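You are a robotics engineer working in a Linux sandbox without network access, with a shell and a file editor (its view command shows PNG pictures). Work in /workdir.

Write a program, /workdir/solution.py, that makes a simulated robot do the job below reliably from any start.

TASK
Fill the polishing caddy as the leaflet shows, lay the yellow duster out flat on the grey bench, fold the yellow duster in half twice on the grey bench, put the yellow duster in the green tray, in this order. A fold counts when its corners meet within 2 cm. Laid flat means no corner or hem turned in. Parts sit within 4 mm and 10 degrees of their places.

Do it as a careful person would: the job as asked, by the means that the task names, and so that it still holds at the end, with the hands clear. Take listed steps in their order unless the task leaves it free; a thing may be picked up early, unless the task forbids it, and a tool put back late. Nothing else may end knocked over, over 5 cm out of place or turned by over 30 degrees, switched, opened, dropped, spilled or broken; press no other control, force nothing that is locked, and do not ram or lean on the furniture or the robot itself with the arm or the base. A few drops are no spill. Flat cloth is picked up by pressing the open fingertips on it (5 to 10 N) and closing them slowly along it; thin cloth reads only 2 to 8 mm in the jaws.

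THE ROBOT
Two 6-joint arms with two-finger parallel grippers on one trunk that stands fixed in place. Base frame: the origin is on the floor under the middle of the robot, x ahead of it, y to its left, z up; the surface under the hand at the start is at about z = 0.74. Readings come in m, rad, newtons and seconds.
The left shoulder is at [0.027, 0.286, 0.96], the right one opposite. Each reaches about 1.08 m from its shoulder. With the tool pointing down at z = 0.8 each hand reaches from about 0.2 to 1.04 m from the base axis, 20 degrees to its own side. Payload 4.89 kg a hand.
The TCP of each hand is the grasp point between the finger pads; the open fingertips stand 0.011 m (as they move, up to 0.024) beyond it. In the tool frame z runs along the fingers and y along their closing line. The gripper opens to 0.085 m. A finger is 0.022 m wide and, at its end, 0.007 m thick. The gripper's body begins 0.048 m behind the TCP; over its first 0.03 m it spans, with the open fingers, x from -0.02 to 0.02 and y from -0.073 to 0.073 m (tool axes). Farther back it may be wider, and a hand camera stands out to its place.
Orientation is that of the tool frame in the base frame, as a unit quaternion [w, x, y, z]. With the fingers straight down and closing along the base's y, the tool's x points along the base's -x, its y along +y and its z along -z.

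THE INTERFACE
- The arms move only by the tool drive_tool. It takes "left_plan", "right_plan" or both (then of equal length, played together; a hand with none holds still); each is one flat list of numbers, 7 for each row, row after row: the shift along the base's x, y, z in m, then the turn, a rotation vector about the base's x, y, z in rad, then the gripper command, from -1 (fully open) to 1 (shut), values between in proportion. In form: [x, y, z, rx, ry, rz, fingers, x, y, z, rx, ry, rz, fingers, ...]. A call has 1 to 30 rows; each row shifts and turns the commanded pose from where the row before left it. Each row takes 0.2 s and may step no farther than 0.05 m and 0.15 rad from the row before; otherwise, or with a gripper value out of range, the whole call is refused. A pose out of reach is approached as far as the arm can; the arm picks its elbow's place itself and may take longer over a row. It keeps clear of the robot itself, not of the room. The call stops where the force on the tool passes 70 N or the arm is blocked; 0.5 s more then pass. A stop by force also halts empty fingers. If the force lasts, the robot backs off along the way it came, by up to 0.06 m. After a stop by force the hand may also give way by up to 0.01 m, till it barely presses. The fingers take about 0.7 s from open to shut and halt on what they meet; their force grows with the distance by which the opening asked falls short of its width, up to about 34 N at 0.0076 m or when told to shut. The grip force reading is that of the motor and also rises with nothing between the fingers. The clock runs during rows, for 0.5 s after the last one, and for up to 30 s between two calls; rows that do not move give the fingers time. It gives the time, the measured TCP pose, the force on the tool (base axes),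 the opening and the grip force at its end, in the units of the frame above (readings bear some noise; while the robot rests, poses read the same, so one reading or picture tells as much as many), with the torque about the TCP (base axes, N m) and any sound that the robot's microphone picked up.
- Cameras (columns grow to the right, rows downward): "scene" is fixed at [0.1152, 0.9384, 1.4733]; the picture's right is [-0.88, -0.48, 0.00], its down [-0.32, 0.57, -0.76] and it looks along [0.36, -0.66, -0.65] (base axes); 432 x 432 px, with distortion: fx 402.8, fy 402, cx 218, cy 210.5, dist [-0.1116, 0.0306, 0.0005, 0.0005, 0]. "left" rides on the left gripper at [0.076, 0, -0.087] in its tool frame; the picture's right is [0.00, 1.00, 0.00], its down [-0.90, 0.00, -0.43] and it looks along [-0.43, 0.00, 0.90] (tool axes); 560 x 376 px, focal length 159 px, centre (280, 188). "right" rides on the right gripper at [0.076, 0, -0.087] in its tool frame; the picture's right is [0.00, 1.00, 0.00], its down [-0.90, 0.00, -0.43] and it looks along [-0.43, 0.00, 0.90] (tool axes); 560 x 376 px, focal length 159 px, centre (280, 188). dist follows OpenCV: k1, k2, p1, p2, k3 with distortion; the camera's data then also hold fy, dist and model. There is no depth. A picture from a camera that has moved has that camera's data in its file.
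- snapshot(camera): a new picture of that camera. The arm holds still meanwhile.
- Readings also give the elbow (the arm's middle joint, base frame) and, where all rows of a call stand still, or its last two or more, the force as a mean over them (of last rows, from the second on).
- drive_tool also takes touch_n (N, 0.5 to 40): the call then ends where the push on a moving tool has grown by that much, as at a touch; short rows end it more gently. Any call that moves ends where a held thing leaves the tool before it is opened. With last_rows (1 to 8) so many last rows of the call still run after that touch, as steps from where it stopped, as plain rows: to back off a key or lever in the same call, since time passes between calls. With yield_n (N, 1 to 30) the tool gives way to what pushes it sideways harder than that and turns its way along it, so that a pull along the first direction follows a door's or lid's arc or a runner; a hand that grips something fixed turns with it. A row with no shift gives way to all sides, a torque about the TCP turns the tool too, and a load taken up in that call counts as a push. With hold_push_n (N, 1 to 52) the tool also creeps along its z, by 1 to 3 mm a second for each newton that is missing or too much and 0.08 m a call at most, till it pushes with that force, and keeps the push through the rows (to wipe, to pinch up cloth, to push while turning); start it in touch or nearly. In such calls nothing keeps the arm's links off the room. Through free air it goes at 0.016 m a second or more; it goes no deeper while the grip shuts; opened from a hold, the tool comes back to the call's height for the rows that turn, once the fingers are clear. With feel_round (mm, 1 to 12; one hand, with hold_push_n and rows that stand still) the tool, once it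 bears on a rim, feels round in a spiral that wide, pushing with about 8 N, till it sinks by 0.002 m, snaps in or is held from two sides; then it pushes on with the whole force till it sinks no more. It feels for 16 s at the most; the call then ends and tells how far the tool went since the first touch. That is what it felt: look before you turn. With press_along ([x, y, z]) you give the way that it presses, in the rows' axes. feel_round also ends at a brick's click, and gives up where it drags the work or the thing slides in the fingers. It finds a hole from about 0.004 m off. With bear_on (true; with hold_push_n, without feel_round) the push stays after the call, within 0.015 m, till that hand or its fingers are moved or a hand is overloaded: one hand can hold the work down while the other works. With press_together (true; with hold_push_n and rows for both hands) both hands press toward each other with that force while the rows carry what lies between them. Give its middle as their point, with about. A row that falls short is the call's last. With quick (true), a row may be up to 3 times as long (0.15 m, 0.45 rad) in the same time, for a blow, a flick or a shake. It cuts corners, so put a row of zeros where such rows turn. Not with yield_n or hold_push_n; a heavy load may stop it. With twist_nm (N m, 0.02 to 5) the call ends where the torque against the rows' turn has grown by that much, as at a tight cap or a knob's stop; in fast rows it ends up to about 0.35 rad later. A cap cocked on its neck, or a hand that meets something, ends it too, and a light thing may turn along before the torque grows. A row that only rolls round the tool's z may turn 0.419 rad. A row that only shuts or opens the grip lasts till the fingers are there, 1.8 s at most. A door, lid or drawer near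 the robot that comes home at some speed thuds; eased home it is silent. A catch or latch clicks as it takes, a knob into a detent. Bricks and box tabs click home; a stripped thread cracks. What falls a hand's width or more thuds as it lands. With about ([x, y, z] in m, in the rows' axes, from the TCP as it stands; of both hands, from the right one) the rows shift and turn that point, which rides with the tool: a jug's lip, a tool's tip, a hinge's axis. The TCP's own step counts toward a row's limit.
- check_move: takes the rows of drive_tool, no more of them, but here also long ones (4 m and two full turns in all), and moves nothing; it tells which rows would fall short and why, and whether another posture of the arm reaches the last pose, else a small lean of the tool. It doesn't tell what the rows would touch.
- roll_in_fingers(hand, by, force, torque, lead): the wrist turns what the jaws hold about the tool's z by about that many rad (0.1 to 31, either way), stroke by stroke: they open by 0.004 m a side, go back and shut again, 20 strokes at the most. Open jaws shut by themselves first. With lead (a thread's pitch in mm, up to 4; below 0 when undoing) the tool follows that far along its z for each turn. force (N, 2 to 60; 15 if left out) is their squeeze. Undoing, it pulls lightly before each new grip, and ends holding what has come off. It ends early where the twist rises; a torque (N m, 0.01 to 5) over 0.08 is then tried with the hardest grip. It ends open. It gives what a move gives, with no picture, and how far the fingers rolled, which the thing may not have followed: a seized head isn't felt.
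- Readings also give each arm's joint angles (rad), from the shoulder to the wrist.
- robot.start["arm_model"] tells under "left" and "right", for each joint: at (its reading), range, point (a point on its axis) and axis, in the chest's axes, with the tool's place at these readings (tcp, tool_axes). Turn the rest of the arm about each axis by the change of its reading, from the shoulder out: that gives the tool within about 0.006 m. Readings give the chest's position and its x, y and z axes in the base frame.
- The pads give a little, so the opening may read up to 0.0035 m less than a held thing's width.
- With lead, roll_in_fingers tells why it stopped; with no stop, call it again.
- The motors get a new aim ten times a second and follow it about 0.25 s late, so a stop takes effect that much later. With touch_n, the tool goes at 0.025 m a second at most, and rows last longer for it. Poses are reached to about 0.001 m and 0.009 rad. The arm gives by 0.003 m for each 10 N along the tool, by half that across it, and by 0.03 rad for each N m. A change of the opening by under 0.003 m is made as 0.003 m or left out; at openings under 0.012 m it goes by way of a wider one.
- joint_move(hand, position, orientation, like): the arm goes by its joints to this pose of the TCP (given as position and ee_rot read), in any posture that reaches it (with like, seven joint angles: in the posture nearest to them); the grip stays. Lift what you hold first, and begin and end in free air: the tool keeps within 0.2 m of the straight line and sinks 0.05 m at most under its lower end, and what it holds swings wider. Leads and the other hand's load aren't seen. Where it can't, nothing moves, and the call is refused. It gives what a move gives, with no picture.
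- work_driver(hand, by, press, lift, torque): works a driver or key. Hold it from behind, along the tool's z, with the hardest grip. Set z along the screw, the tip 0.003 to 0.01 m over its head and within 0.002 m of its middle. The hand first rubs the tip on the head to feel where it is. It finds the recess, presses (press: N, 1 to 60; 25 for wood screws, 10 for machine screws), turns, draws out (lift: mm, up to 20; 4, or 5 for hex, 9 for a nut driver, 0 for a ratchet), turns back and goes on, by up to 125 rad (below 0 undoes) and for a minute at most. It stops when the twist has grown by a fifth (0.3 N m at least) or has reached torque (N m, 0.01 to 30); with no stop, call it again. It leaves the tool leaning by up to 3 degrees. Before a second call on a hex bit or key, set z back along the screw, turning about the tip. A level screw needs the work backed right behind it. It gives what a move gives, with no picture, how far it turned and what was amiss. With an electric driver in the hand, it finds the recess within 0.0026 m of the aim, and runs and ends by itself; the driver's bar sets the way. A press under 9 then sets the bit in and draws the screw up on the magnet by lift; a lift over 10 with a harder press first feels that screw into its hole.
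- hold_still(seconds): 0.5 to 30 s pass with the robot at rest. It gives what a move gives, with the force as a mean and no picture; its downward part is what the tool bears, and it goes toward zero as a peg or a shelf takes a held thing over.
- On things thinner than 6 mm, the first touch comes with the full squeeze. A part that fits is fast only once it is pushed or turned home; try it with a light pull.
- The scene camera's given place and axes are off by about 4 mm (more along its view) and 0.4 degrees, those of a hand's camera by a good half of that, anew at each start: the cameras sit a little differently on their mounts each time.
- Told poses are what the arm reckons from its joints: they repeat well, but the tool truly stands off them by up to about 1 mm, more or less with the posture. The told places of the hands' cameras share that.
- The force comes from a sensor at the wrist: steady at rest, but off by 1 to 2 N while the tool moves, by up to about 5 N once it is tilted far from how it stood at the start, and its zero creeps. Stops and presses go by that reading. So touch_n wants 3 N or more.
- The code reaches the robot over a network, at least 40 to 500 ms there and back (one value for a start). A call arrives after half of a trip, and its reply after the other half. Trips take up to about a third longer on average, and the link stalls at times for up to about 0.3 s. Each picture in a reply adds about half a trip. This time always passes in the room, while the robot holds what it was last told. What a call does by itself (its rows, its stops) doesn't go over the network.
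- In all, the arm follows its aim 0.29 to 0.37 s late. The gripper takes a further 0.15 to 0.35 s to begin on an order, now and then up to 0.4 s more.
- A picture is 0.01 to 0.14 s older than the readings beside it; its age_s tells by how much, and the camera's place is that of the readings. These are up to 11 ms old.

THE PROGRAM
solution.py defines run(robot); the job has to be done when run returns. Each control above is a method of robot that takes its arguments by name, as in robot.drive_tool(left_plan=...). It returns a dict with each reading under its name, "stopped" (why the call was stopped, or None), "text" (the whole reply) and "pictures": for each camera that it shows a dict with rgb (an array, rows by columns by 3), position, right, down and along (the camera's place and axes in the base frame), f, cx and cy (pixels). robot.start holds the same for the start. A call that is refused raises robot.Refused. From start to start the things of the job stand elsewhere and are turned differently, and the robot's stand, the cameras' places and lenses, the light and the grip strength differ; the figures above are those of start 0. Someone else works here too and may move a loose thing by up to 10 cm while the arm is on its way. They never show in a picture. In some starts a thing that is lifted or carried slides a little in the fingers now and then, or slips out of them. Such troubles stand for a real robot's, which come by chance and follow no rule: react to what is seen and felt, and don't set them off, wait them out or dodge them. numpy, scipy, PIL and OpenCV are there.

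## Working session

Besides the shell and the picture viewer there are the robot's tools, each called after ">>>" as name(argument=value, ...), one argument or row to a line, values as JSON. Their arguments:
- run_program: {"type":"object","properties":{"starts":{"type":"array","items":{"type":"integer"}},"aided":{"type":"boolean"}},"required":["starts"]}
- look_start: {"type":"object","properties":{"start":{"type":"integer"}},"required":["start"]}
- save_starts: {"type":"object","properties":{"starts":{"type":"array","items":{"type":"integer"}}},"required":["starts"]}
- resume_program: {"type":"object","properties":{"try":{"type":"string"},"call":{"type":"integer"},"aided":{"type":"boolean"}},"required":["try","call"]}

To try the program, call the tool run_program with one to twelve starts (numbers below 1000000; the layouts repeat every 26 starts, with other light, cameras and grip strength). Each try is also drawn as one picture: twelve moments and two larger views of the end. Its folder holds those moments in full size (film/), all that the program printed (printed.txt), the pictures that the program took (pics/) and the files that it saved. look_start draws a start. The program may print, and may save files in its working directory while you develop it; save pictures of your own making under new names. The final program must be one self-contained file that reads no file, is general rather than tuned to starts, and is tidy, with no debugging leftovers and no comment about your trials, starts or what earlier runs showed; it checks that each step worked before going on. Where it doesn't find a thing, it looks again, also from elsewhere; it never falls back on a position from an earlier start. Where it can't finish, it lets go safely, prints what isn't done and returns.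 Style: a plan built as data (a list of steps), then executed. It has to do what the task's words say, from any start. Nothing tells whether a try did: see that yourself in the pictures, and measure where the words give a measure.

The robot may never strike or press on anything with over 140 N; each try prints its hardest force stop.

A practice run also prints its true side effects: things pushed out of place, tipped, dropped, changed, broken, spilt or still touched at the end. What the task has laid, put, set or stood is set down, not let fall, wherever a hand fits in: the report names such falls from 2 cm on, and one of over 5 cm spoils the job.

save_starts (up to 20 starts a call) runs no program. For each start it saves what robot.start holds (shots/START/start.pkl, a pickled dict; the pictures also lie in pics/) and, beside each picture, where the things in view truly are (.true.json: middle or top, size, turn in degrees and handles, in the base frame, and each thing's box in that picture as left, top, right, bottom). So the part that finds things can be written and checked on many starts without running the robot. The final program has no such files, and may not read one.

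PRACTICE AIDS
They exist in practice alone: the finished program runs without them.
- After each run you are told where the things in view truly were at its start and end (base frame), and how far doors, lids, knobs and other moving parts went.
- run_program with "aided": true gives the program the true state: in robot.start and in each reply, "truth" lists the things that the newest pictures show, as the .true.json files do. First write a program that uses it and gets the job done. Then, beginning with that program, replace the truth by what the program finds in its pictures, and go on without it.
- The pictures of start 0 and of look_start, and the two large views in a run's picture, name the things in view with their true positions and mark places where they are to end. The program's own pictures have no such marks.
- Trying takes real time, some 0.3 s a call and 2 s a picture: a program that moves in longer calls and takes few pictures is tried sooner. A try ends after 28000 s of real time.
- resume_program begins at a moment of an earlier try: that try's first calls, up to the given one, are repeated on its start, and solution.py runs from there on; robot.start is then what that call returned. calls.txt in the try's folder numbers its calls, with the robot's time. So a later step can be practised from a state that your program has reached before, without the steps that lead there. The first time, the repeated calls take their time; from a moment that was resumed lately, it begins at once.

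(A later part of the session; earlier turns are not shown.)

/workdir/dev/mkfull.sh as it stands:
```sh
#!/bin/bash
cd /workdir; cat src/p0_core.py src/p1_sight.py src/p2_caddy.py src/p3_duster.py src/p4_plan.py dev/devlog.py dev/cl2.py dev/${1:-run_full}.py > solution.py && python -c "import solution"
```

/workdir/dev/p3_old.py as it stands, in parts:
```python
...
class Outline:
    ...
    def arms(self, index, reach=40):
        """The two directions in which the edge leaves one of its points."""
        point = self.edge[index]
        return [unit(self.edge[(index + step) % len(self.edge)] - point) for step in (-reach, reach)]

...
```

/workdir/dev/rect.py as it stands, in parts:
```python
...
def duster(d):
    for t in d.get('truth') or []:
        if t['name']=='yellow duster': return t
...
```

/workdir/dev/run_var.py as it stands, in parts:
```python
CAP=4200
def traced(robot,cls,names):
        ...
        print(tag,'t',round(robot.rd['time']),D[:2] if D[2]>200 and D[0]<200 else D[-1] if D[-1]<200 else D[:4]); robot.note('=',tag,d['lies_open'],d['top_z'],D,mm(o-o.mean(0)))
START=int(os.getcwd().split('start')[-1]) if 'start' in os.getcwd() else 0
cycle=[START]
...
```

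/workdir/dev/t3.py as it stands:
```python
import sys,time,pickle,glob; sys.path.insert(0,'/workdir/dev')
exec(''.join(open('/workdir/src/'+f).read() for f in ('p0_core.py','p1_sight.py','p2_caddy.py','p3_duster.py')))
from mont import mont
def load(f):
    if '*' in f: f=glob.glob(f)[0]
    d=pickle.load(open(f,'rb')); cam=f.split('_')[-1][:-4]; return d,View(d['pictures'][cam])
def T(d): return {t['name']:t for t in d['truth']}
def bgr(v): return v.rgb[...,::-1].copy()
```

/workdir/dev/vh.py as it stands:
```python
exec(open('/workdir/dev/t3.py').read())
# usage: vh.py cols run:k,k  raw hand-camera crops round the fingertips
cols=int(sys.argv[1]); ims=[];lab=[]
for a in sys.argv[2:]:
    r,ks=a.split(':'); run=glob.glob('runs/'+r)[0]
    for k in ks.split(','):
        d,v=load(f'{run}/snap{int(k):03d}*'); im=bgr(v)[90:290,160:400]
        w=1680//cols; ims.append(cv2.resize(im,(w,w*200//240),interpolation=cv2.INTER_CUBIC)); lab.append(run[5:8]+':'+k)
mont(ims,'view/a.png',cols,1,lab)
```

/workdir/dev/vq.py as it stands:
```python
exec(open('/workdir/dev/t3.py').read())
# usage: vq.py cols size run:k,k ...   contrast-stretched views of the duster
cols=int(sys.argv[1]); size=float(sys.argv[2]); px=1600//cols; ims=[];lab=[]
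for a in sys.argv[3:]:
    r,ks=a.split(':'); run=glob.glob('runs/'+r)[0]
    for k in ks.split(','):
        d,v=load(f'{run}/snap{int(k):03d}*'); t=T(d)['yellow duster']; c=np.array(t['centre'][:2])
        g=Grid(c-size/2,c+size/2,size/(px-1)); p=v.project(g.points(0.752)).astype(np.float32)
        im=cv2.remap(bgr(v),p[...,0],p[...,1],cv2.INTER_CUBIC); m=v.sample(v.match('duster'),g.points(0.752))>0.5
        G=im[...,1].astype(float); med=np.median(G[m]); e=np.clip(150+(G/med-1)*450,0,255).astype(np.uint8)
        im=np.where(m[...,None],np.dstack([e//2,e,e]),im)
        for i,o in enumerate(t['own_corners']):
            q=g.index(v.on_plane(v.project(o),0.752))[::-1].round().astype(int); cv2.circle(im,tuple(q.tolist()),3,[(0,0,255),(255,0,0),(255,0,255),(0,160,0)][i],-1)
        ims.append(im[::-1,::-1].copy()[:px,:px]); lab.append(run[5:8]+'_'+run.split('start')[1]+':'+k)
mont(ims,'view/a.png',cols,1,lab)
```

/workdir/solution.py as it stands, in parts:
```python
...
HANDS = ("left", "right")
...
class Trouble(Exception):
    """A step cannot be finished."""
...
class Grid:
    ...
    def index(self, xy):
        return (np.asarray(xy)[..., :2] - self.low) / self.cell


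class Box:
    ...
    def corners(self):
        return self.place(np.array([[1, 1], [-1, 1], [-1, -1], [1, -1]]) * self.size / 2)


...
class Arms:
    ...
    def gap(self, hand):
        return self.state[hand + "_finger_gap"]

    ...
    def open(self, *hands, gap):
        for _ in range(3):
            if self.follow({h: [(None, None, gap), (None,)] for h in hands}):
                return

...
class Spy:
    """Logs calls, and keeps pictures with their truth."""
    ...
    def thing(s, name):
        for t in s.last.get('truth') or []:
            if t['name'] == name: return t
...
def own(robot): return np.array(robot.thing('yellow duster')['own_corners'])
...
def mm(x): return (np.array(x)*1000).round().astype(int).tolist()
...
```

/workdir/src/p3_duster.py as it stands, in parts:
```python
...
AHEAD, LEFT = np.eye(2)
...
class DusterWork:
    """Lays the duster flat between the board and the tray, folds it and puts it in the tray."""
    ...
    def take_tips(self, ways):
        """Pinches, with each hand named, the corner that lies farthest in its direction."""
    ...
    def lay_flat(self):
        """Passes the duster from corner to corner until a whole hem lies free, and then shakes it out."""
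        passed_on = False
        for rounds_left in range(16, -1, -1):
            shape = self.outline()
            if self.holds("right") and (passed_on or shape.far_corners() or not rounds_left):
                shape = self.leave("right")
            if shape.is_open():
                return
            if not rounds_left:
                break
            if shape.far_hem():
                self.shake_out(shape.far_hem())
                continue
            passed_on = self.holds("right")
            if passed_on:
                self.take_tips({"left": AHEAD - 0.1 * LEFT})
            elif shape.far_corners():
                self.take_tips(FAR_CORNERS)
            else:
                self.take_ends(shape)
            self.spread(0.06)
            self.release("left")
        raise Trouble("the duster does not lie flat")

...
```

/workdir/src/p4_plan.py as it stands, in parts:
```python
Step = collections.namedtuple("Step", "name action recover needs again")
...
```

```bash
cd /workdir && python - <<'EOF'
s=open('src/p3_duster.py').read()
old='''            if passed_on:
                self.take_tips({"left": AHEAD - 0.1 * LEFT})
            elif'''
new='''            if passed_on:
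                try:
                    self.take_tips({"left": AHEAD - 0.1 * LEFT})
                except Trouble:
                    continue
            elif'''
assert old in s
open('src/p3_duster.py','w').write(s.replace(old,new))
r=open('dev/run_var.py').read()
a=r.index("START=int("); 
r=r[:a].replace("CAP=4200","CAP=2300")+'''
_carry=DusterWork.carry; _fold=DusterWork.fold
def fold(self,spots,gap,splay,*more):
    robot=self.arms.robot
    if splay:
        o0=own(robot); c=o0.mean(0); order=np.lexsort((-o0[:,0],-np.sign(o0[:,1]-c[1])))
        def carry(paths):
            del self.carry
            robot.snapshot(camera='left'); print(' ledge',mm(o0[order][::2,0]-o0[order][1::2,0]),'moved UL TL UR TR',mm((own(robot)-o0)[order][:,:2]),[self.arms.gap(h) for h in HANDS],'snap',robot.k)
            self.carry(paths)
        self.carry=carry
    try: s=_fold(self,spots,gap,splay,*more)
    finally: self.__dict__.pop('carry',None)
    if splay:
        o=own(robot); print(' laid',mm((o-o.mean(0))[order]),'top',robot.thing('yellow duster')['top_z'],'box',mm(s.box.size),mm(np.linalg.norm(s.edge-s.box.corners()[:,None],axis=-1).min(1)),'snap',robot.k,'oy',mm(self.origin))
    return s
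DusterWork.fold=fold
_plan=plan
def plan(caddy,duster):
    def more():
        if _time.time()-caddy.arms.robot.t0<CAP-900: raise Trouble('dev: once more')
    steps=_plan(caddy,duster)
    return steps[:1]+steps[9:-3]+[Step('more',more,duster.let_go,'put the duster in the tray','make room on the bench')]+steps[-3:]
_run=run
def run(robot):
    robot=Spy(robot); robot.cloth=False
    traced(robot,DusterWork,['find_space','find_tray','slide_tray','outline','outline_in','pinch','let_go','hanging_length','trail','take_tips','take_ends','spread','shake_out','is_sharp','stroke','stretch','lay_flat','smooth_corners','fold_once','fold_again','take_fold','put_in_tray','check_tray'])
    try: _run(robot)
    except RuntimeError as e: print('CAP',e)
    print('end t',round(robot.rd['time']),'real',round(_time.time()-robot.t0))
'''
open('dev/run_b2.py','w').write(r)
EOF
bash dev/mkfull.sh run_b2 && python - <<'EOF'
import solution as s
class C: 
    find_caddy=raise_hands=fill=let_go=check=None
    def __getattr__(self,n): return lambda *a:None
c=type('c',(),{'__getattr__':lambda self,n:(lambda *a:None)})()
print([x.name for x in s.plan(c,c)])
EOF
```

```text
['find the caddy', 'make room on the bench', 'lay the duster flat', "smooth the duster's corners", 'fold the duster once', 'fold the duster a second time', 'put the duster in the tray', 'more', 'slide the tray back', 'check the duster in the tray', 'take the hands away']
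```

>>> run_program(
  starts=[26,27,33,35,36,37,40,42,43,44,46,50],
  aided=true,
)

```text
start 26: the program ran to its end; ended at 706 s after 292 calls; force stops 0; side effects: duster is still touched; picture: runs/086_start26/film.png
truly, at the start (base frame, m): green wax tin middle [0.573, -0.024, 0.767], turned 94.0 degrees; steel wool roll middle [0.454, -0.105, 0.773], turned 47.0 degrees; red touch-up pot middle [0.496, -0.189, 0.769], turned -54.0 degrees; cream touch-up pot middle [0.58, -0.095, 0.769], turned -169.0 degrees; blue polish bottle middle [0.522, -0.119, 0.797], turned -61.0 degrees; orange oil bottle middle [0.592, -0.148, 0.795], turned -45.0 degrees; round dusting brush middle [0.56, -0.21, 0.801], turned -90.0 degrees; yellow duster middle [0.647, 0.205, 0.757], its own corners [[0.722, 0.246, 0.741], [0.747, 0.159, 0.746], [0.585, 0.23, 0.742], [0.569, 0.266, 0.741]], 26% lying open; grey bench top [0.795, 0.2, 0.74], turned -90.0 degrees; duster tray top [0.566, 0.535, 0.744], turned -76.0 degrees; caddy board middle [0.605, -0.13, 0.751], turned -90.0 degrees; polishing caddy middle [0.69, -0.13, 0.761], turned -90.0 degrees; green tray middle [0.566, 0.535, 0.751], turned -76.0 degrees
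truly, at the end (base frame, m): green wax tin middle [0.582, -0.034, 0.767], turned 82.0 degrees; steel wool roll middle [0.454, -0.105, 0.773], turned 47.0 degrees; red touch-up pot middle [0.496, -0.189, 0.769], turned -54.0 degrees; cream touch-up pot middle [0.58, -0.095, 0.769], turned -169.0 degrees; blue polish bottle middle [0.522, -0.119, 0.797], turned -61.0 degrees; orange oil bottle middle [0.592, -0.148, 0.795], turned -45.0 degrees; round dusting brush middle [0.56, -0.21, 0.801], turned -90.0 degrees; yellow duster middle [0.483, 0.219, 0.746], its own corners [[0.469, 0.04, 0.742], [0.591, 0.091, 0.749], [0.579, 0.385, 0.741], [0.497, 0.348, 0.742]], 55% lying open; grey bench top [0.795, 0.2, 0.74], turned -90.0 degrees; duster tray top [0.543, 0.547, 0.744], turned -90.0 degrees; caddy board middle [0.605, -0.13, 0.751], turned -90.0 degrees; green tray middle [0.543, 0.547, 0.751], turned -90.0 degrees; polishing caddy middle [0.69, -0.13, 0.761], turned -90.0 degrees
smooth_corners t 398 [309, 314, 315, 316]
fold_once t 436 [2, 5]
 ledge [2, 1] moved UL TL UR TR [[0, -21], [0, -18], [1, 24], [1, 24]] [0.012, 0.0108] snap 46
 laid [[39, 17, -3], [0, -8, -3], [34, 16, 3], [-74, -26, 1]] top 0.769 box [183, 201] [4, 38, 40, 42] snap 47 oy [393, 193]
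fold_again FAILED t 470 121
fold the duster a second time: the second fold is not even
CAP dev cap
end t 706 real 2345

start 27: the program ran to its end; ended at 677 s after 311 calls; force stops 1, the hardest at 73 N; side effects: none; picture: runs/086_start27/film.png
truly, at the start (base frame, m): green wax tin middle [0.544, -0.029, 0.767], turned 176.0 degrees; steel wool roll middle [0.498, -0.155, 0.773], turned 41.0 degrees; red touch-up pot middle [0.495, -0.223, 0.769], turned 45.0 degrees; cream touch-up pot middle [0.56, -0.245, 0.769], turned 127.0 degrees; blue polish bottle middle [0.61, -0.05, 0.797], turned -90.0 degrees; orange oil bottle middle [0.581, -0.167, 0.795], turned -157.0 degrees; round dusting brush middle [0.61, -0.21, 0.801], turned -90.0 degrees; yellow duster middle [0.641, 0.199, 0.758], its own corners [[0.705, 0.241, 0.741], [0.737, 0.153, 0.741], [0.605, 0.224, 0.758], [0.604, 0.304, 0.741]], 26% lying open; duster tray top [0.616, 0.511, 0.744], turned -101.0 degrees; caddy board middle [0.655, -0.13, 0.751], turned -90.0 degrees; polishing caddy middle [0.74, -0.13, 0.761], turned -90.0 degrees
truly, at the end (base frame, m): green wax tin middle [0.525, -0.035, 0.767], turned -174.0 degrees; steel wool roll middle [0.498, -0.155, 0.773], turned 41.0 degrees; red touch-up pot middle [0.495, -0.223, 0.769], turned 45.0 degrees; cream touch-up pot middle [0.56, -0.245, 0.769], turned 127.0 degrees; blue polish bottle middle [0.613, -0.051, 0.797], turned -96.0 degrees; orange oil bottle middle [0.581, -0.167, 0.795], turned -157.0 degrees; round dusting brush middle [0.61, -0.21, 0.801], turned -90.0 degrees; yellow duster middle [0.522, 0.199, 0.726], its own corners [[0.663, 0.043, 0.746], [0.665, 0.353, 0.744],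 [0.435, 0.356, 0.647], [0.422, 0.069, 0.665]], 72% lying open; grey bench top [0.845, 0.2, 0.74], turned -90.0 degrees; duster tray top [0.595, 0.545, 0.744], turned -90.0 degrees; green tray middle [0.595, 0.545, 0.751], turned -90.0 degrees; caddy board middle [0.655, -0.13, 0.751], turned -90.0 degrees; polishing caddy middle [0.74, -0.13, 0.761], turned -90.0 degrees
lay the duster flat: stopped in row 23 (right hand): the force on the tool passed its limit at 73 N (the readings are from after the stop); the commanded pose is now the measured one
CAP dev cap
end t 677 real 2337

start 33: the program ran to its end; ended at 600 s after 260 calls; force stops 0; side effects: duster tray was pushed out of place; duster is still touched; picture: runs/086_start33/film.png
truly, at the start (base frame, m): green wax tin middle [0.477, -0.035, 0.767], turned -90.0 degrees; steel wool roll middle [0.441, -0.164, 0.773], turned -25.0 degrees; red touch-up pot middle [0.505, -0.184, 0.769], turned 127.0 degrees; cream touch-up pot middle [0.509, -0.244, 0.769], turned -94.0 degrees; blue polish bottle middle [0.54, -0.031, 0.797], turned 6.0 degrees; orange oil bottle middle [0.596, -0.126, 0.795], turned -176.0 degrees; round dusting brush middle [0.56, -0.21, 0.801], turned -90.0 degrees; yellow duster middle [0.657, 0.194, 0.764], its own corners [[0.693, 0.245, 0.741], [0.755, 0.183, 0.741], [0.636, 0.222, 0.801], [0.613, 0.283, 0.741]], 19% lying open; grey bench top [0.795, 0.2, 0.74], turned -90.0 degrees; duster tray top [0.664, 0.533, 0.744], turned -73.0 degrees; caddy board middle [0.605, -0.13, 0.751], turned -90.0 degrees; polishing caddy middle [0.69, -0.13, 0.761], turned -90.0 degrees; caddy leaflet middle [0.922, 0.084, 0.873], turned -88.0 degrees
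truly, at the end (base frame, m): green wax tin middle [0.477, -0.035, 0.767], turned -90.0 degrees; steel wool roll middle [0.441, -0.164, 0.773], turned -25.0 degrees; red touch-up pot middle [0.505, -0.184, 0.769], turned 127.0 degrees; cream touch-up pot middle [0.509, -0.244, 0.769], turned -94.0 degrees; blue polish bottle middle [0.54, -0.031, 0.797], turned 6.0 degrees; orange oil bottle middle [0.596, -0.126, 0.795], turned -176.0 degrees; round dusting brush middle [0.56, -0.21, 0.801], turned -90.0 degrees; yellow duster middle [0.513, 0.164, 0.745], its own corners [[0.456, 0.109, 0.761], [0.596, 0.016, 0.743], [0.593, 0.317, 0.741], [0.475, 0.316, 0.745]], 61% lying open; grey bench top [0.795, 0.2, 0.74], turned -90.0 degrees; duster tray top [0.545, 0.548, 0.744], turned -90.0 degrees; caddy board middle [0.605, -0.13, 0.751], turned -90.0 degrees; green tray middle [0.545, 0.548, 0.751], turned -90.0 degrees; polishing caddy middle [0.69, -0.13, 0.761], turned -90.0 degrees
CAP dev cap
end t 600 real 2321

start 35: the program ran to its end; ended at 720 s after 343 calls; force stops 0; side effects: duster tray was pushed out of place; duster is still touched; picture: runs/086_start35/film.png
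truly, at the start (base frame, m): green wax tin middle [0.477, 0.015, 0.767], turned -90.0 degrees; steel wool roll middle [0.546, -0.021, 0.773], turned 90.0 degrees; red touch-up pot middle [0.454, -0.113, 0.769], turned 162.0 degrees; cream touch-up pot middle [0.484, -0.26, 0.756], turned -180.0 degrees; blue polish bottle middle [0.564, 0.042, 0.797], turned 67.0 degrees; orange oil bottle middle [0.476, -0.056, 0.795], turned 110.0 degrees; round dusting brush middle [0.56, -0.16, 0.801], turned -90.0 degrees; yellow duster middle [0.622, 0.275, 0.761], its own corners [[0.677, 0.325, 0.741], [0.721, 0.236, 0.741], [0.62, 0.3, 0.795], [0.588, 0.359, 0.76]], 20% lying open; grey bench top [0.795, 0.25, 0.74], turned -90.0 degrees; duster tray top [0.56, 0.468, 0.744], turned -83.0 degrees; polishing caddy middle [0.69, -0.08, 0.761], turned -90.0 degrees; caddy board middle [0.605, -0.08, 0.751], turned -90.0 degrees; caddy leaflet middle [0.859, 0.32, 0.873], turned -87.0 degrees; green tray middle [0.56, 0.468, 0.751], turned -83.0 degrees
truly, at the end (base frame, m): green wax tin middle [0.489, -0.007, 0.767], turned -91.0 degrees; steel wool roll middle [0.546, -0.021, 0.773], turned 90.0 degrees; red touch-up pot middle [0.454, -0.113, 0.769], turned 162.0 degrees; cream touch-up pot middle [0.484, -0.26, 0.756], turned -180.0 degrees; blue polish bottle middle [0.564, 0.042, 0.797], turned 67.0 degrees; orange oil bottle middle [0.476, -0.056, 0.795], turned 110.0 degrees; round dusting brush middle [0.56, -0.16, 0.801], turned -90.0 degrees; yellow duster middle [0.534, 0.242, 0.742], its own corners [[0.593, 0.083, 0.743], [0.563, 0.085, 0.743], [0.567, 0.4, 0.741], [0.597, 0.397, 0.752]], 45% lying open; grey bench top [0.795, 0.25, 0.74], turned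 -90.0 degrees; duster tray top [0.545, 0.596, 0.744], turned -90.0 degrees; green tray middle [0.545, 0.596, 0.751], turned -90.0 degrees; caddy board middle [0.605, -0.08, 0.751], turned -90.0 degrees; polishing caddy middle [0.69, -0.08, 0.761], turned -90.0 degrees; caddy leaflet middle [0.859, 0.32, 0.873], turned -87.0 degrees
smooth_corners t 267 [313, 315, 315, 318]
fold_once t 301 [3, 6]
 ledge [1, 1] moved UL TL UR TR [[5, -26], [5, -26], [-5, 24], [-8, 17]] [0.0104, 0.004] snap 40
 laid [[52, 6, -2], [-41, 21, -2], [39, 13, 3], [-50, -39, 1]] top 0.776 box [189, 203] [4, 37, 41, 45] snap 41 oy [395, 241]
fold_again FAILED t 330 112
fold the duster a second time: the second fold is not even
lay the duster flat: the duster slipped out of the fingers
smooth_corners t 690 [312, 312, 314, 314]
CAP dev cap
end t 720 real 2354

start 36: the program ran to its end; ended at 700 s after 272 calls; force stops 0; side effects: duster tray was pushed out of place; duster is still touched; picture: runs/086_start36/film.png
truly, at the start (base frame, m): green wax tin middle [0.482, 0.089, 0.765], turned 102.0 degrees; steel wool roll middle [0.552, -0.037, 0.773], turned -155.0 degrees; red touch-up pot middle [0.642, -0.16, 0.769], turned 169.0 degrees; cream touch-up pot middle [0.553, -0.145, 0.769], turned -126.0 degrees; blue polish bottle middle [0.61, 0.05, 0.797], turned -90.0 degrees; orange oil bottle middle [0.637, -0.008, 0.795], turned 125.0 degrees; round dusting brush middle [0.61, -0.11, 0.801], turned -90.0 degrees; yellow duster middle [0.667, 0.32, 0.763], its own corners [[0.718, 0.352, 0.741], [0.752, 0.27, 0.741], [0.701, 0.326, 0.791], [0.64, 0.415, 0.757]], 20% lying open; grey bench top [0.845, 0.3, 0.74], turned -90.0 degrees; duster tray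 top [0.64, 0.504, 0.744], turned -85.0 degrees; caddy board middle [0.655, -0.03, 0.751], turned -90.0 degrees; polishing caddy middle [0.74, -0.03, 0.761], turned -90.0 degrees; green tray middle [0.64, 0.504, 0.751], turned -85.0 degrees; caddy leaflet middle [0.937, 0.364, 0.873], turned -105.0 degrees
truly, at the end (base frame, m): green wax tin middle [0.466, 0.084, 0.763], turned 106.0 degrees; steel wool roll middle [0.552, -0.037, 0.773], turned -155.0 degrees; red touch-up pot middle [0.642, -0.16, 0.769], turned 169.0 degrees; cream touch-up pot middle [0.553, -0.145, 0.769], turned -126.0 degrees; blue polish bottle middle [0.61, 0.05, 0.797], turned -90.0 degrees; orange oil bottle middle [0.637, -0.008, 0.795], turned 125.0 degrees; round dusting brush middle [0.61, -0.11, 0.801], turned -90.0 degrees; yellow duster middle [0.534, 0.314, 0.75], its own corners [[0.52, 0.145, 0.744], [0.517, 0.371, 0.742], [0.581, 0.443, 0.742], [0.65, 0.258, 0.753]], 36% lying open; grey bench top [0.845, 0.3, 0.74], turned -90.0 degrees; duster tray top [0.593, 0.646, 0.744], turned -90.0 degrees; caddy board middle [0.655, -0.03, 0.751], turned -90.0 degrees; polishing caddy middle [0.74, -0.03, 0.761], turned -90.0 degrees; caddy leaflet middle [0.937, 0.364, 0.873], turned -105.0 degrees; green tray middle [0.593, 0.646, 0.751], turned -90.0 degrees
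smooth_corners t 472 [309, 314, 314, 316]
fold_once t 512 [5, 20]
 ledge [17, 1] moved UL TL UR TR [[-8, -19], [-7, -21], [-4, 23], [-3, 23]] [0.0115, 0.0036] snap 51
 laid [[33, 6, 0], [-48, 28, -1], [31, 4, 1], [-16, -38, -1]] top 0.77 box [177, 202] [30, 33, 17, 35] snap 52 oy [444, 293]
fold_again FAILED t 552 84
fold the duster a second time: the second fold is not even
CAP dev cap
end t 700 real 2329

start 37: the program ran to its end; ended at 645 s after 283 calls; force stops 1, the hardest at 70 N; side effects: duster tray was pushed out of place; duster is still touched; picture: runs/086_start37/film.png
truly, at the start (base frame, m): green wax tin middle [0.564, -0.113, 0.767], turned 115.0 degrees; steel wool roll middle [0.527, -0.213, 0.773], turned -90.0 degrees; red touch-up pot middle [0.505, -0.281, 0.769], turned 139.0 degrees; cream touch-up pot middle [0.5, -0.404, 0.756], turned -1.0 degrees; blue polish bottle middle [0.635, -0.171, 0.797], turned -71.0 degrees; orange oil bottle middle [0.572, -0.361, 0.795], turned 58.0 degrees; round dusting brush middle [0.61, -0.31, 0.801], turned -90.0 degrees; yellow duster middle [0.645, 0.101, 0.762], its own corners [[0.706, 0.128, 0.744], [0.728, 0.044, 0.742], [0.65, 0.128, 0.789], [0.571, 0.176, 0.746]], 20% lying open; grey bench top [0.845, 0.1, 0.74], turned -90.0 degrees; duster tray top [0.655, 0.464, 0.744], turned -92.0 degrees; caddy board middle [0.655, -0.23, 0.751], turned -90.0 degrees; polishing caddy middle [0.74, -0.23, 0.761], turned -90.0 degrees; caddy leaflet middle [0.986, 0.111, 0.873], turned -104.0 degrees
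truly, at the end (base frame, m): green wax tin middle [0.631, -0.06, 0.758], turned -63.0 degrees; steel wool roll middle [0.527, -0.213, 0.773], turned -90.0 degrees; red touch-up pot middle [0.505, -0.281, 0.769], turned 140.0 degrees; cream touch-up pot middle [0.5, -0.404, 0.756], turned -1.0 degrees; blue polish bottle middle [0.635, -0.171, 0.797], turned -71.0 degrees; orange oil bottle middle [0.572, -0.361, 0.795], turned 58.0 degrees; round dusting brush middle [0.61, -0.31, 0.801], turned -90.0 degrees; yellow duster middle [0.531, 0.087, 0.747], its own corners [[0.51, 0.276, 0.749], [0.643, 0.089, 0.741], [0.504, -0.093, 0.773], [0.643, 0.063, 0.741]], 40% lying open; grey bench top [0.845, 0.1, 0.74], turned -90.0 degrees; duster tray top [0.595, 0.448, 0.744], turned -90.0 degrees; caddy board middle [0.655, -0.23, 0.751], turned -90.0 degrees; polishing caddy middle [0.74, -0.23, 0.761], turned -90.0 degrees; caddy leaflet middle [0.986, 0.111, 0.873], turned -104.0 degrees; green tray middle [0.595, 0.448, 0.751], turned -90.0 degrees
lay the duster flat: stopped in row 16 (right hand): the force on the tool passed its limit at 70 N (the readings are from after the stop); the commanded pose is now the measured one
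lay the duster flat: the corners could not be pinched
CAP dev cap
end t 645 real 2306

start 40: the program ran to its end; ended at 737 s after 352 calls; force stops 0; side effects: duster tray was pushed out of place; duster is still touched; picture: runs/086_start40/film.png
truly, at the start (base frame, m): green wax tin middle [0.48, -0.006, 0.767], turned 71.0 degrees; steel wool roll middle [0.445, -0.118, 0.773], turned 72.0 degrees; red touch-up pot middle [0.469, -0.267, 0.769], turned 5.0 degrees; cream touch-up pot middle [0.536, -0.262, 0.769], turned -144.0 degrees; blue polish bottle middle [0.562, -0.025, 0.797], turned -93.0 degrees; orange oil bottle middle [0.512, -0.108, 0.795], turned 11.0 degrees; round dusting brush middle [0.56, -0.21, 0.801], turned -90.0 degrees; yellow duster middle [0.603, 0.186, 0.762], its own corners [[0.676, 0.233, 0.741], [0.69, 0.131, 0.745], [0.612, 0.205, 0.802], [0.593, 0.277, 0.741]], 20% lying open; grey bench top [0.795, 0.2, 0.74], turned -90.0 degrees; duster tray top [0.571, 0.42, 0.744], turned -95.0 degrees; caddy board middle [0.605, -0.13, 0.751], turned -90.0 degrees; polishing caddy middle [0.69, -0.13, 0.761], turned -90.0 degrees; green tray middle [0.571, 0.42, 0.751], turned -95.0 degrees; caddy leaflet middle [0.925, 0.226, 0.873], turned -79.0 degrees
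truly, at the end (base frame, m): green wax tin middle [0.489, -0.023, 0.767], turned 76.0 degrees; steel wool roll middle [0.445, -0.118, 0.773], turned 72.0 degrees; red touch-up pot middle [0.469, -0.267, 0.769], turned 5.0 degrees; cream touch-up pot middle [0.536, -0.262, 0.769], turned -144.0 degrees; blue polish bottle middle [0.562, -0.025, 0.797], turned -93.0 degrees; orange oil bottle middle [0.512, -0.108, 0.795], turned 11.0 degrees; round dusting brush middle [0.56, -0.21, 0.801], turned -90.0 degrees; yellow duster middle [0.542, 0.277, 0.759], its own corners [[0.573, 0.171, 0.741], [0.523, 0.385, 0.781], [0.538, 0.406, 0.786], [0.475, 0.184, 0.748]], 30% lying open; grey bench top [0.795, 0.2, 0.74], turned -90.0 degrees; duster tray top [0.544, 0.553, 0.744], turned -90.0 degrees; green tray middle [0.544, 0.553, 0.751], turned -90.0 degrees; caddy board middle [0.605, -0.13, 0.751], turned -90.0 degrees; polishing caddy middle [0.69, -0.13, 0.761], turned -90.0 degrees; caddy leaflet middle [0.925, 0.226, 0.873], turned -79.0 degrees
smooth_corners t 603 [314, 315, 318, 318]
fold_once t 635 [5, 5]
 ledge [4, 2] moved UL TL UR TR [[-2, -22], [-4, -17], [6, 32], [7, 33]] [0.0024, 0.0089] snap 72
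 laid [[39, 8, -4], [-30, -5, -4], [37, 33, -2], [-47, -36, 12]] top 0.773 box [185, 211] [7, 33, 48, 54] snap 73 oy [394, 197]
fold_again FAILED t 670 110
fold the duster a second time: the second fold is not even
CAP dev cap
end t 737 real 2316

start 42: the program ran to its end; ended at 626 s after 269 calls; force stops 1, the hardest at 73 N; side effects: duster tray was pushed out of place; duster is still touched; picture: runs/086_start42/film.png
truly, at the start (base frame, m): green wax tin middle [0.471, 0.091, 0.767], turned -177.0 degrees; steel wool roll middle [0.497, -0.016, 0.773], turned -36.0 degrees; red touch-up pot middle [0.459, -0.133, 0.769], turned -87.0 degrees; cream touch-up pot middle [0.509, -0.163, 0.769], turned 168.0 degrees; blue polish bottle middle [0.569, 0.072, 0.797], turned 171.0 degrees; orange oil bottle middle [0.559, -0.051, 0.795], turned -52.0 degrees; round dusting brush middle [0.56, -0.11, 0.801], turned -90.0 degrees; yellow duster middle [0.649, 0.302, 0.761], its own corners [[0.713, 0.331, 0.741], [0.734, 0.245, 0.747], [0.611, 0.335, 0.788], [0.653, 0.406, 0.741]], 19% lying open; grey bench top [0.795, 0.3, 0.74], turned -90.0 degrees; duster tray top [0.607, 0.524, 0.744], turned -92.0 degrees; caddy leaflet middle [0.896, 0.388, 0.873], turned -103.0 degrees; green tray middle [0.607, 0.524, 0.751], turned -92.0 degrees; caddy board middle [0.605, -0.03, 0.751], turned -90.0 degrees; polishing caddy middle [0.69, -0.03, 0.761], turned -90.0 degrees
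truly, at the end (base frame, m): green wax tin middle [0.473, 0.085, 0.767], turned -177.0 degrees; steel wool roll middle [0.497, -0.016, 0.773], turned -36.0 degrees; red touch-up pot middle [0.459, -0.133, 0.769], turned -87.0 degrees; cream touch-up pot middle [0.509, -0.163, 0.769], turned 168.0 degrees; blue polish bottle middle [0.583, 0.064, 0.797], turned 155.0 degrees; orange oil bottle middle [0.559, -0.051, 0.795], turned -52.0 degrees; round dusting brush middle [0.56, -0.11, 0.801], turned -90.0 degrees; yellow duster middle [0.568, 0.38, 0.785], its own corners [[0.545, 0.438, 0.746], [0.54, 0.498, 0.897], [0.493, 0.311, 0.746], [0.581, 0.205, 0.747]], 38% lying open; grey bench top [0.795, 0.3, 0.74], turned -90.0 degrees; duster tray top [0.545, 0.65, 0.744], turned -90.0 degrees; green tray middle [0.545, 0.65, 0.751], turned -90.0 degrees; caddy board middle [0.605, -0.03, 0.751], turned -90.0 degrees; polishing caddy middle [0.69, -0.03, 0.761], turned -90.0 degrees; caddy leaflet middle [0.896, 0.388, 0.873], turned -103.0 degrees
lay the duster flat: the other hand is in the way
lay the duster flat: stopped in row 22 (right hand): the force on the tool passed its limit at 73 N (the readings are from after the stop); the commanded pose is now the measured one
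CAP dev cap
end t 626 real 2333

start 43: the program ran to its end; ended at 705 s after 333 calls; force stops 0; side effects: duster tray was pushed out of place; picture: runs/086_start43/film.png
truly, at the start (base frame, m): green wax tin middle [0.496, -0.04, 0.767], turned -74.0 degrees; steel wool roll middle [0.558, -0.286, 0.769], turned -97.0 degrees; red touch-up pot middle [0.626, -0.315, 0.756], turned 176.0 degrees; cream touch-up pot middle [0.441, -0.131, 0.769], turned 114.0 degrees; blue polish bottle middle [0.581, -0.047, 0.797], turned 28.0 degrees; orange oil bottle middle [0.502, -0.173, 0.795], turned 118.0 degrees; round dusting brush middle [0.56, -0.21, 0.801], turned -90.0 degrees; yellow duster middle [0.619, 0.231, 0.757], its own corners [[0.668, 0.274, 0.741], [0.73, 0.233, 0.746], [0.525, 0.215, 0.741], [0.516, 0.26, 0.741]], 23% lying open; grey bench top [0.795, 0.2, 0.74], turned -90.0 degrees; duster tray top [0.536, 0.459, 0.744], turned -95.0 degrees; caddy board middle [0.605, -0.13, 0.751], turned -90.0 degrees; polishing caddy middle [0.69, -0.13, 0.761], turned -90.0 degrees; caddy leaflet middle [0.855, 0.271, 0.873], turned -96.0 degrees
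truly, at the end (base frame, m): green wax tin middle [0.496, -0.04, 0.767], turned -74.0 degrees; steel wool roll middle [0.558, -0.286, 0.769], turned -97.0 degrees; red touch-up pot middle [0.626, -0.315, 0.756], turned 176.0 degrees; cream touch-up pot middle [0.441, -0.131, 0.769], turned 114.0 degrees; blue polish bottle middle [0.581, -0.047, 0.797], turned 28.0 degrees; orange oil bottle middle [0.502, -0.173, 0.795], turned 118.0 degrees; round dusting brush middle [0.56, -0.21, 0.801], turned -90.0 degrees; yellow duster middle [0.503, 0.188, 0.746], its own corners [[0.56, 0.094, 0.741], [0.574, 0.115, 0.743], [0.577, 0.116, 0.744], [0.567, 0.106, 0.742]], 26% lying open; grey bench top [0.795, 0.2, 0.74], turned -90.0 degrees; duster tray top [0.546, 0.55, 0.744], turned -90.0 degrees; caddy board middle [0.605, -0.13, 0.751], turned -90.0 degrees; polishing caddy middle [0.69, -0.13, 0.761], turned -90.0 degrees; caddy leaflet middle [0.855, 0.271, 0.873], turned -96.0 degrees; green tray middle [0.546, 0.55, 0.751], turned -90.0 degrees
smooth_corners t 268 [314, 315, 317, 318]
fold_once t 303 [4, 6]
 ledge [2, 4] moved UL TL UR TR [[-8, -23], [-7, -22], [-3, 25], [-4, 21]] [0.0117, 0.0033] snap 40
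 laid [[40, 3, -5], [-28, -2, -5], [15, 11, -3], [-27, -11, 13]] top 0.779 box [185, 179] [13, 17, 30, 23] snap 41 oy [395, 194]
fold_again FAILED t 336 71
fold the duster a second time: the second fold is not even
smooth_corners t 629 [312, 316, 317, 318]
fold_once t 664 [2, 3]
 ledge [2, 2] moved UL TL UR TR [[-1, -21], [0, -19], [3, 29], [3, 28]] [0.0044, 0.0099] snap 72
 laid [[-2, -2, 0], [-9, -14, -1], [8, 8, 2], [5, 7, 1]] top 0.772 box [165, 169] [4, 19, 20, 15] snap 73 oy [395, 194]
fold_again FAILED t 694 28
fold the duster a second time: the second fold is not even
CAP dev cap
end t 705 real 2303

start 44: the program ran to its end; ended at 720 s after 339 calls; force stops 1, the hardest at 70 N; side effects: duster tray was pushed out of place; duster is still touched; picture: runs/086_start44/film.png
truly, at the start (base frame, m): green wax tin middle [0.477, -0.035, 0.767], turned -90.0 degrees; steel wool roll middle [0.491, -0.166, 0.773], turned 174.0 degrees; red touch-up pot middle [0.578, -0.263, 0.769], turned 111.0 degrees; cream touch-up pot middle [0.452, -0.253, 0.769], turned -31.0 degrees; blue polish bottle middle [0.574, -0.077, 0.797], turned -126.0 degrees; orange oil bottle middle [0.495, -0.101, 0.795], turned 71.0 degrees; round dusting brush middle [0.56, -0.21, 0.801], turned -90.0 degrees; yellow duster middle [0.574, 0.238, 0.763], its own corners [[0.611, 0.283, 0.741], [0.676, 0.243, 0.741], [0.542, 0.253, 0.802], [0.534, 0.31, 0.752]], 18% lying open; grey bench top [0.795, 0.2, 0.74], turned -90.0 degrees; duster tray top [0.573, 0.428, 0.744], turned -87.0 degrees; caddy leaflet middle [0.939, 0.12, 0.873], turned -79.0 degrees; polishing caddy middle [0.69, -0.13, 0.761], turned -90.0 degrees; caddy board middle [0.605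, -0.13, 0.751], turned -90.0 degrees; green tray middle [0.573, 0.428, 0.751], turned -87.0 degrees
truly, at the end (base frame, m): green wax tin middle [0.477, -0.035, 0.767], turned -90.0 degrees; steel wool roll middle [0.491, -0.166, 0.773], turned 174.0 degrees; red touch-up pot middle [0.578, -0.263, 0.769], turned 111.0 degrees; cream touch-up pot middle [0.452, -0.253, 0.769], turned -31.0 degrees; blue polish bottle middle [0.574, -0.077, 0.797], turned -126.0 degrees; orange oil bottle middle [0.495, -0.101, 0.795], turned 71.0 degrees; round dusting brush middle [0.56, -0.21, 0.801], turned -90.0 degrees; yellow duster middle [0.487, 0.201, 0.747], its own corners [[0.474, -0.001, 0.75], [0.614, 0.199, 0.756], [0.459, 0.399, 0.764], [0.606, 0.192, 0.741]], 44% lying open; grey bench top [0.795, 0.2, 0.74], turned -90.0 degrees; duster tray top [0.545, 0.555, 0.744], turned -90.0 degrees; caddy board middle [0.605, -0.13, 0.751], turned -90.0 degrees; green tray middle [0.545, 0.555, 0.751], turned -90.0 degrees; polishing caddy middle [0.69, -0.13, 0.761], turned -90.0 degrees
smooth_corners t 268 [313, 314, 317, 318]
fold_once t 304 [5, 5]
 ledge [2, 2] moved UL TL UR TR [[-7, -20], [-5, -18], [-1, 24], [0, 24]] [0.0112, 0.0028] snap 40
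 laid [[28, 10, 0], [-44, 8, 0], [25, 8, 1], [-9, -26, 0]] top 0.768 box [182, 186] [4, 34, 21, 34] snap 41 oy [395, 198]
fold_again FAILED t 338 72
fold the duster a second time: the second fold is not even
smooth_corners t 563 [310, 312, 315, 317]
fold_once t 594 [5, 16]
 ledge [4, 6] moved UL TL UR TR [[-2, -20], [-3, -18], [-3, 23], [-4, 22]] [0.0104, 0.004] snap 68
 laid [[42, 21, 0], [-36, -24, -1], [-31, -23, 0], [26, 25, 1]] top 0.769 box [188, 198] [4, 35, 44, 45] snap 69 oy [395, 198]
fold_again FAILED t 624 90
fold the duster a second time: the second fold is not even
CAP dev cap
end t 720 real 2376

start 46: the program ran to its end; ended at 734 s after 317 calls; force stops 0; side effects: duster tray was pushed out of place; duster is still touched; picture: runs/086_start46/film.png
truly, at the start (base frame, m): green wax tin middle [0.476, 0.087, 0.764], turned -35.0 degrees; steel wool roll middle [0.527, -0.013, 0.773], turned -90.0 degrees; red touch-up pot middle [0.631, -0.062, 0.769], turned 151.0 degrees; cream touch-up pot middle [0.601, -0.206, 0.756], turned 2.0 degrees; blue polish bottle middle [0.593, 0.073, 0.797], turned -6.0 degrees; orange oil bottle middle [0.595, 0.01, 0.795], turned -36.0 degrees; round dusting brush middle [0.61, -0.11, 0.801], turned -90.0 degrees; yellow duster middle [0.698, 0.341, 0.763], its own corners [[0.754, 0.353, 0.741], [0.776, 0.279, 0.742], [0.68, 0.374, 0.799], [0.729, 0.434, 0.741]], 19% lying open; grey bench top [0.845, 0.3, 0.74], turned -90.0 degrees; duster tray top [0.633, 0.603, 0.744], turned -75.0 degrees; caddy leaflet middle [0.957, 0.347, 0.873], turned -98.0 degrees; caddy board middle [0.655, -0.03, 0.751], turned -90.0 degrees; polishing caddy middle [0.74, -0.03, 0.761], turned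 -90.0 degrees; green tray middle [0.633, 0.603, 0.751], turned -75.0 degrees
truly, at the end (base frame, m): green wax tin middle [0.476, 0.087, 0.764], turned -35.0 degrees; steel wool roll middle [0.527, -0.013, 0.773], turned -90.0 degrees; red touch-up pot middle [0.631, -0.062, 0.769], turned 151.0 degrees; cream touch-up pot middle [0.601, -0.206, 0.756], turned 2.0 degrees; blue polish bottle middle [0.593, 0.073, 0.797], turned -6.0 degrees; orange oil bottle middle [0.595, 0.01, 0.795], turned -36.0 degrees; round dusting brush middle [0.61, -0.11, 0.801], turned -90.0 degrees; yellow duster middle [0.598, 0.217, 1.03], its own corners [[0.621, 0.267, 0.829], [0.663, 0.163, 0.959], [0.597, 0.177, 1.205], [0.624, 0.221, 0.971]], 9% lying open; grey bench top [0.845, 0.3, 0.74], turned -90.0 degrees; duster tray top [0.593, 0.651, 0.744], turned -90.0 degrees; caddy board middle [0.655, -0.03, 0.751], turned -90.0 degrees; polishing caddy middle [0.74, -0.03, 0.761], turned -90.0 degrees
smooth_corners t 297 [312, 312, 313, 317]
fold_once t 335 [3, 3]
 ledge [0, 2] moved UL TL UR TR [[-3, -23], [-4, -24], [-4, 24], [-5, 20]] [0.0122, 0.0034] snap 40
 laid [[-32, 21, -4], [28, -3, -4], [24, -5, -4], [-18, -11, 10]] top 0.781 box [169, 175] [3, 28, 18, 23] snap 41 oy [443, 295]
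fold_again FAILED t 368 65
fold the duster a second time: the second fold is not even
smooth_corners t 615 [313, 314, 316, 319]
fold_once t 653 [3, 6]
 ledge [2, 1] moved UL TL UR TR [[-1, -20], [-1, -20], [-4, 24], [-4, 23]] [0.0122, 0.0042] snap 68
 laid [[43, 17, -1], [-38, -6, -1], [30, 17, 2], [-36, -27, 1]] top 0.779 box [188, 197] [7, 32, 40, 44] snap 69 oy [443, 295]
fold_again FAILED t 685 90
fold the duster a second time: the second fold is not even
CAP dev cap
end t 734 real 2346

start 50: the program ran to its end; ended at 656 s after 298 calls; force stops 0; side effects: duster is still touched; picture: runs/086_start50/film.png
truly, at the start (base frame, m): green wax tin middle [0.522, -0.045, 0.767], turned -72.0 degrees; steel wool roll middle [0.477, -0.113, 0.773], turned -90.0 degrees; red touch-up pot middle [0.447, -0.208, 0.769], turned -118.0 degrees; cream touch-up pot middle [0.495, -0.308, 0.756], turned -3.0 degrees; blue polish bottle middle [0.542, -0.114, 0.797], turned -170.0 degrees; orange oil bottle middle [0.497, -0.178, 0.795], turned -97.0 degrees; round dusting brush middle [0.56, -0.21, 0.801], turned -90.0 degrees; yellow duster middle [0.536, 0.174, 0.761], its own corners [[0.587, 0.218, 0.741], [0.634, 0.13, 0.741], [0.504, 0.206, 0.788], [0.512, 0.245, 0.741]], 22% lying open; grey bench top [0.795, 0.2, 0.74], turned -90.0 degrees; duster tray top [0.551, 0.547, 0.744], turned -90.0 degrees; polishing caddy middle [0.69, -0.13, 0.761], turned -90.0 degrees; caddy board middle [0.605, -0.13, 0.751], turned -90.0 degrees; caddy leaflet middle [0.854, 0.294, 0.873], turned -87.0 degrees
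truly, at the end (base frame, m): green wax tin middle [0.522, -0.045, 0.767], turned -72.0 degrees; steel wool roll middle [0.477, -0.113, 0.773], turned -90.0 degrees; red touch-up pot middle [0.447, -0.208, 0.769], turned -118.0 degrees; cream touch-up pot middle [0.495, -0.308, 0.756], turned -3.0 degrees; blue polish bottle middle [0.542, -0.114, 0.797], turned -170.0 degrees; orange oil bottle middle [0.497, -0.178, 0.795], turned -97.0 degrees; round dusting brush middle [0.56, -0.21, 0.801], turned -90.0 degrees; yellow duster middle [0.497, 0.161, 0.748], its own corners [[0.591, 0.008, 0.751], [0.561, 0.305, 0.742], [0.495, 0.302, 0.743], [0.469, 0.089, 0.745]], 51% lying open; grey bench top [0.795, 0.2, 0.74], turned -90.0 degrees; duster tray top [0.551, 0.547, 0.744], turned -90.0 degrees; caddy board middle [0.605, -0.13, 0.751], turned -90.0 degrees; polishing caddy middle [0.69, -0.13, 0.761], turned -90.0 degrees; green tray middle [0.551, 0.547, 0.751], turned -90.0 degrees; caddy leaflet middle [0.854, 0.294, 0.873], turned -87.0 degrees
smooth_corners t 248 [313, 315, 316, 319]
fold_once t 283 [4, 7]
 ledge [3, 4] moved UL TL UR TR [[0, -26], [-1, -24], [2, 25], [0, 20]] [0.0099, 0.0049] snap 38
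 laid [[41, 10, 3], [-46, 12, -2], [58, 26, 0], [-54, -48, -2]] top 0.775 box [206, 212] [10, 54, 49, 53] snap 39 oy [394, 193]
fold_again FAILED t 318 134
fold the duster a second time: the second fold is not even
CAP dev cap
end t 656 real 2305
```

```bash
cd /workdir; python dev/vq.py 6 0.40 '086_start26:45,47' '086_start35:41' '086_start43:41,73' '086_start44:41' '086_start46:41,69' '086_start50:39' '086_start40:73' '086_start36:52' '086_start44:69'; cp view/a.png view/b.png; python dev/vh.py 3 '086_start26:46' '086_start35:40' '086_start43:72'; for s in 27 37 42; do grep -B4 "passed its limit" runs/086_start$s/log.txt | head -5 | cut -c1-260; done
```

```text
   < pinch True 0.0018 0.0024
   > spread
#115 t=236.4 real=911 drive_tool {'left_plan': 19, 'right_plan': 19} left:p=[0.6436, 0.3345, 1.0905] F=[-0.1, -1.3, -0.7] gap=0.0018 gf=39.7 right:p=[0.6463, 0.0466, 1.0902] F=[-0.2, 0.6, 0.0] gap=0.0024 gf=40.0
#116 t=240.1 real=926 drive_tool {'left_plan': 2, 'right_plan': 2, 'touch_n': 3.5} left:p=[0.6451, 0.4005, 1.0893] F=[-0.9, -4.1, -0.3] gap=0.0018 gf=39.9 right:p=[0.6437, -0.0183, 1.0893] F=[0.1, 3.7, 0.3] gap=0.0024 gf=39.7 STOP stopped in row 2 (right hand)
#117 t=245.6 real=952 drive_tool {'left_plan': 23, 'right_plan': 23} left:p=[0.5055, 0.3957, 0.779] F=[-0.2, -2.5, 0.1] gap=0.0018 gf=39.7 right:p=[0.5134, -0.0123, 0.8092] F=[-0.1, 3.1, 3.1] gap=0.0024 gf=39.7 STOP stopped in row 23 (right hand): the force on
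   < outline_in box [0.5904, 0.0822] -0.139 [0.2532, 0.3158] share 0.705 gaps [3, 4, 40, 21] hem True broad True
   < outline box [0.5904, 0.0822] -0.139 [0.2532, 0.3158] share 0.705 gaps [3, 4, 40, 21] hem True broad True
   > shake_out
   > pinch
#99 t=201.6 real=723 drive_tool {'left_plan': 16, 'right_plan': 16} left:p=[0.7032, 0.2113, 0.8125] F=[-1.1, -0.7, 1.1] gap=0.0451 gf=0.0 right:p=[0.654, -0.0571, 0.8123] F=[-0.4, -0.8, 0.6] gap=0.0451 gf=0.1 STOP stopped in row 16 (right hand): the force on t
   < pinch True 0.0029 0.0025
   > spread
#225 t=516.5 real=1936 drive_tool {'left_plan': 19, 'right_plan': 19} left:p=[0.5952, 0.4454, 1.0892] F=[0.1, -0.9, 0.2] gap=0.0029 gf=36.7 right:p=[0.5947, 0.1468, 1.0892] F=[0.4, -1.1, -0.2] gap=0.0025 gf=37.3
#226 t=519.6 real=1949 drive_tool {'left_plan': 2, 'right_plan': 2, 'touch_n': 3.5} left:p=[0.5954, 0.4949, 1.0899] F=[0.2, -2.5, -0.2] gap=0.0029 gf=36.7 right:p=[0.5957, 0.0976, 1.0897] F=[1.2, 1.2, 0.1] gap=0.0025 gf=37.0 STOP stopped in row 2 (right hand):
#227 t=525.0 real=1974 drive_tool {'left_plan': 22, 'right_plan': 22} left:p=[0.4549, 0.4904, 0.7819] F=[0.4, -1.2, 0.2] gap=0.0029 gf=36.1 right:p=[0.4583, 0.1055, 0.8111] F=[-2.7, 4.2, 27.6] gap=0.0025 gf=36.9 STOP stopped in row 22 (right hand): the force o
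```

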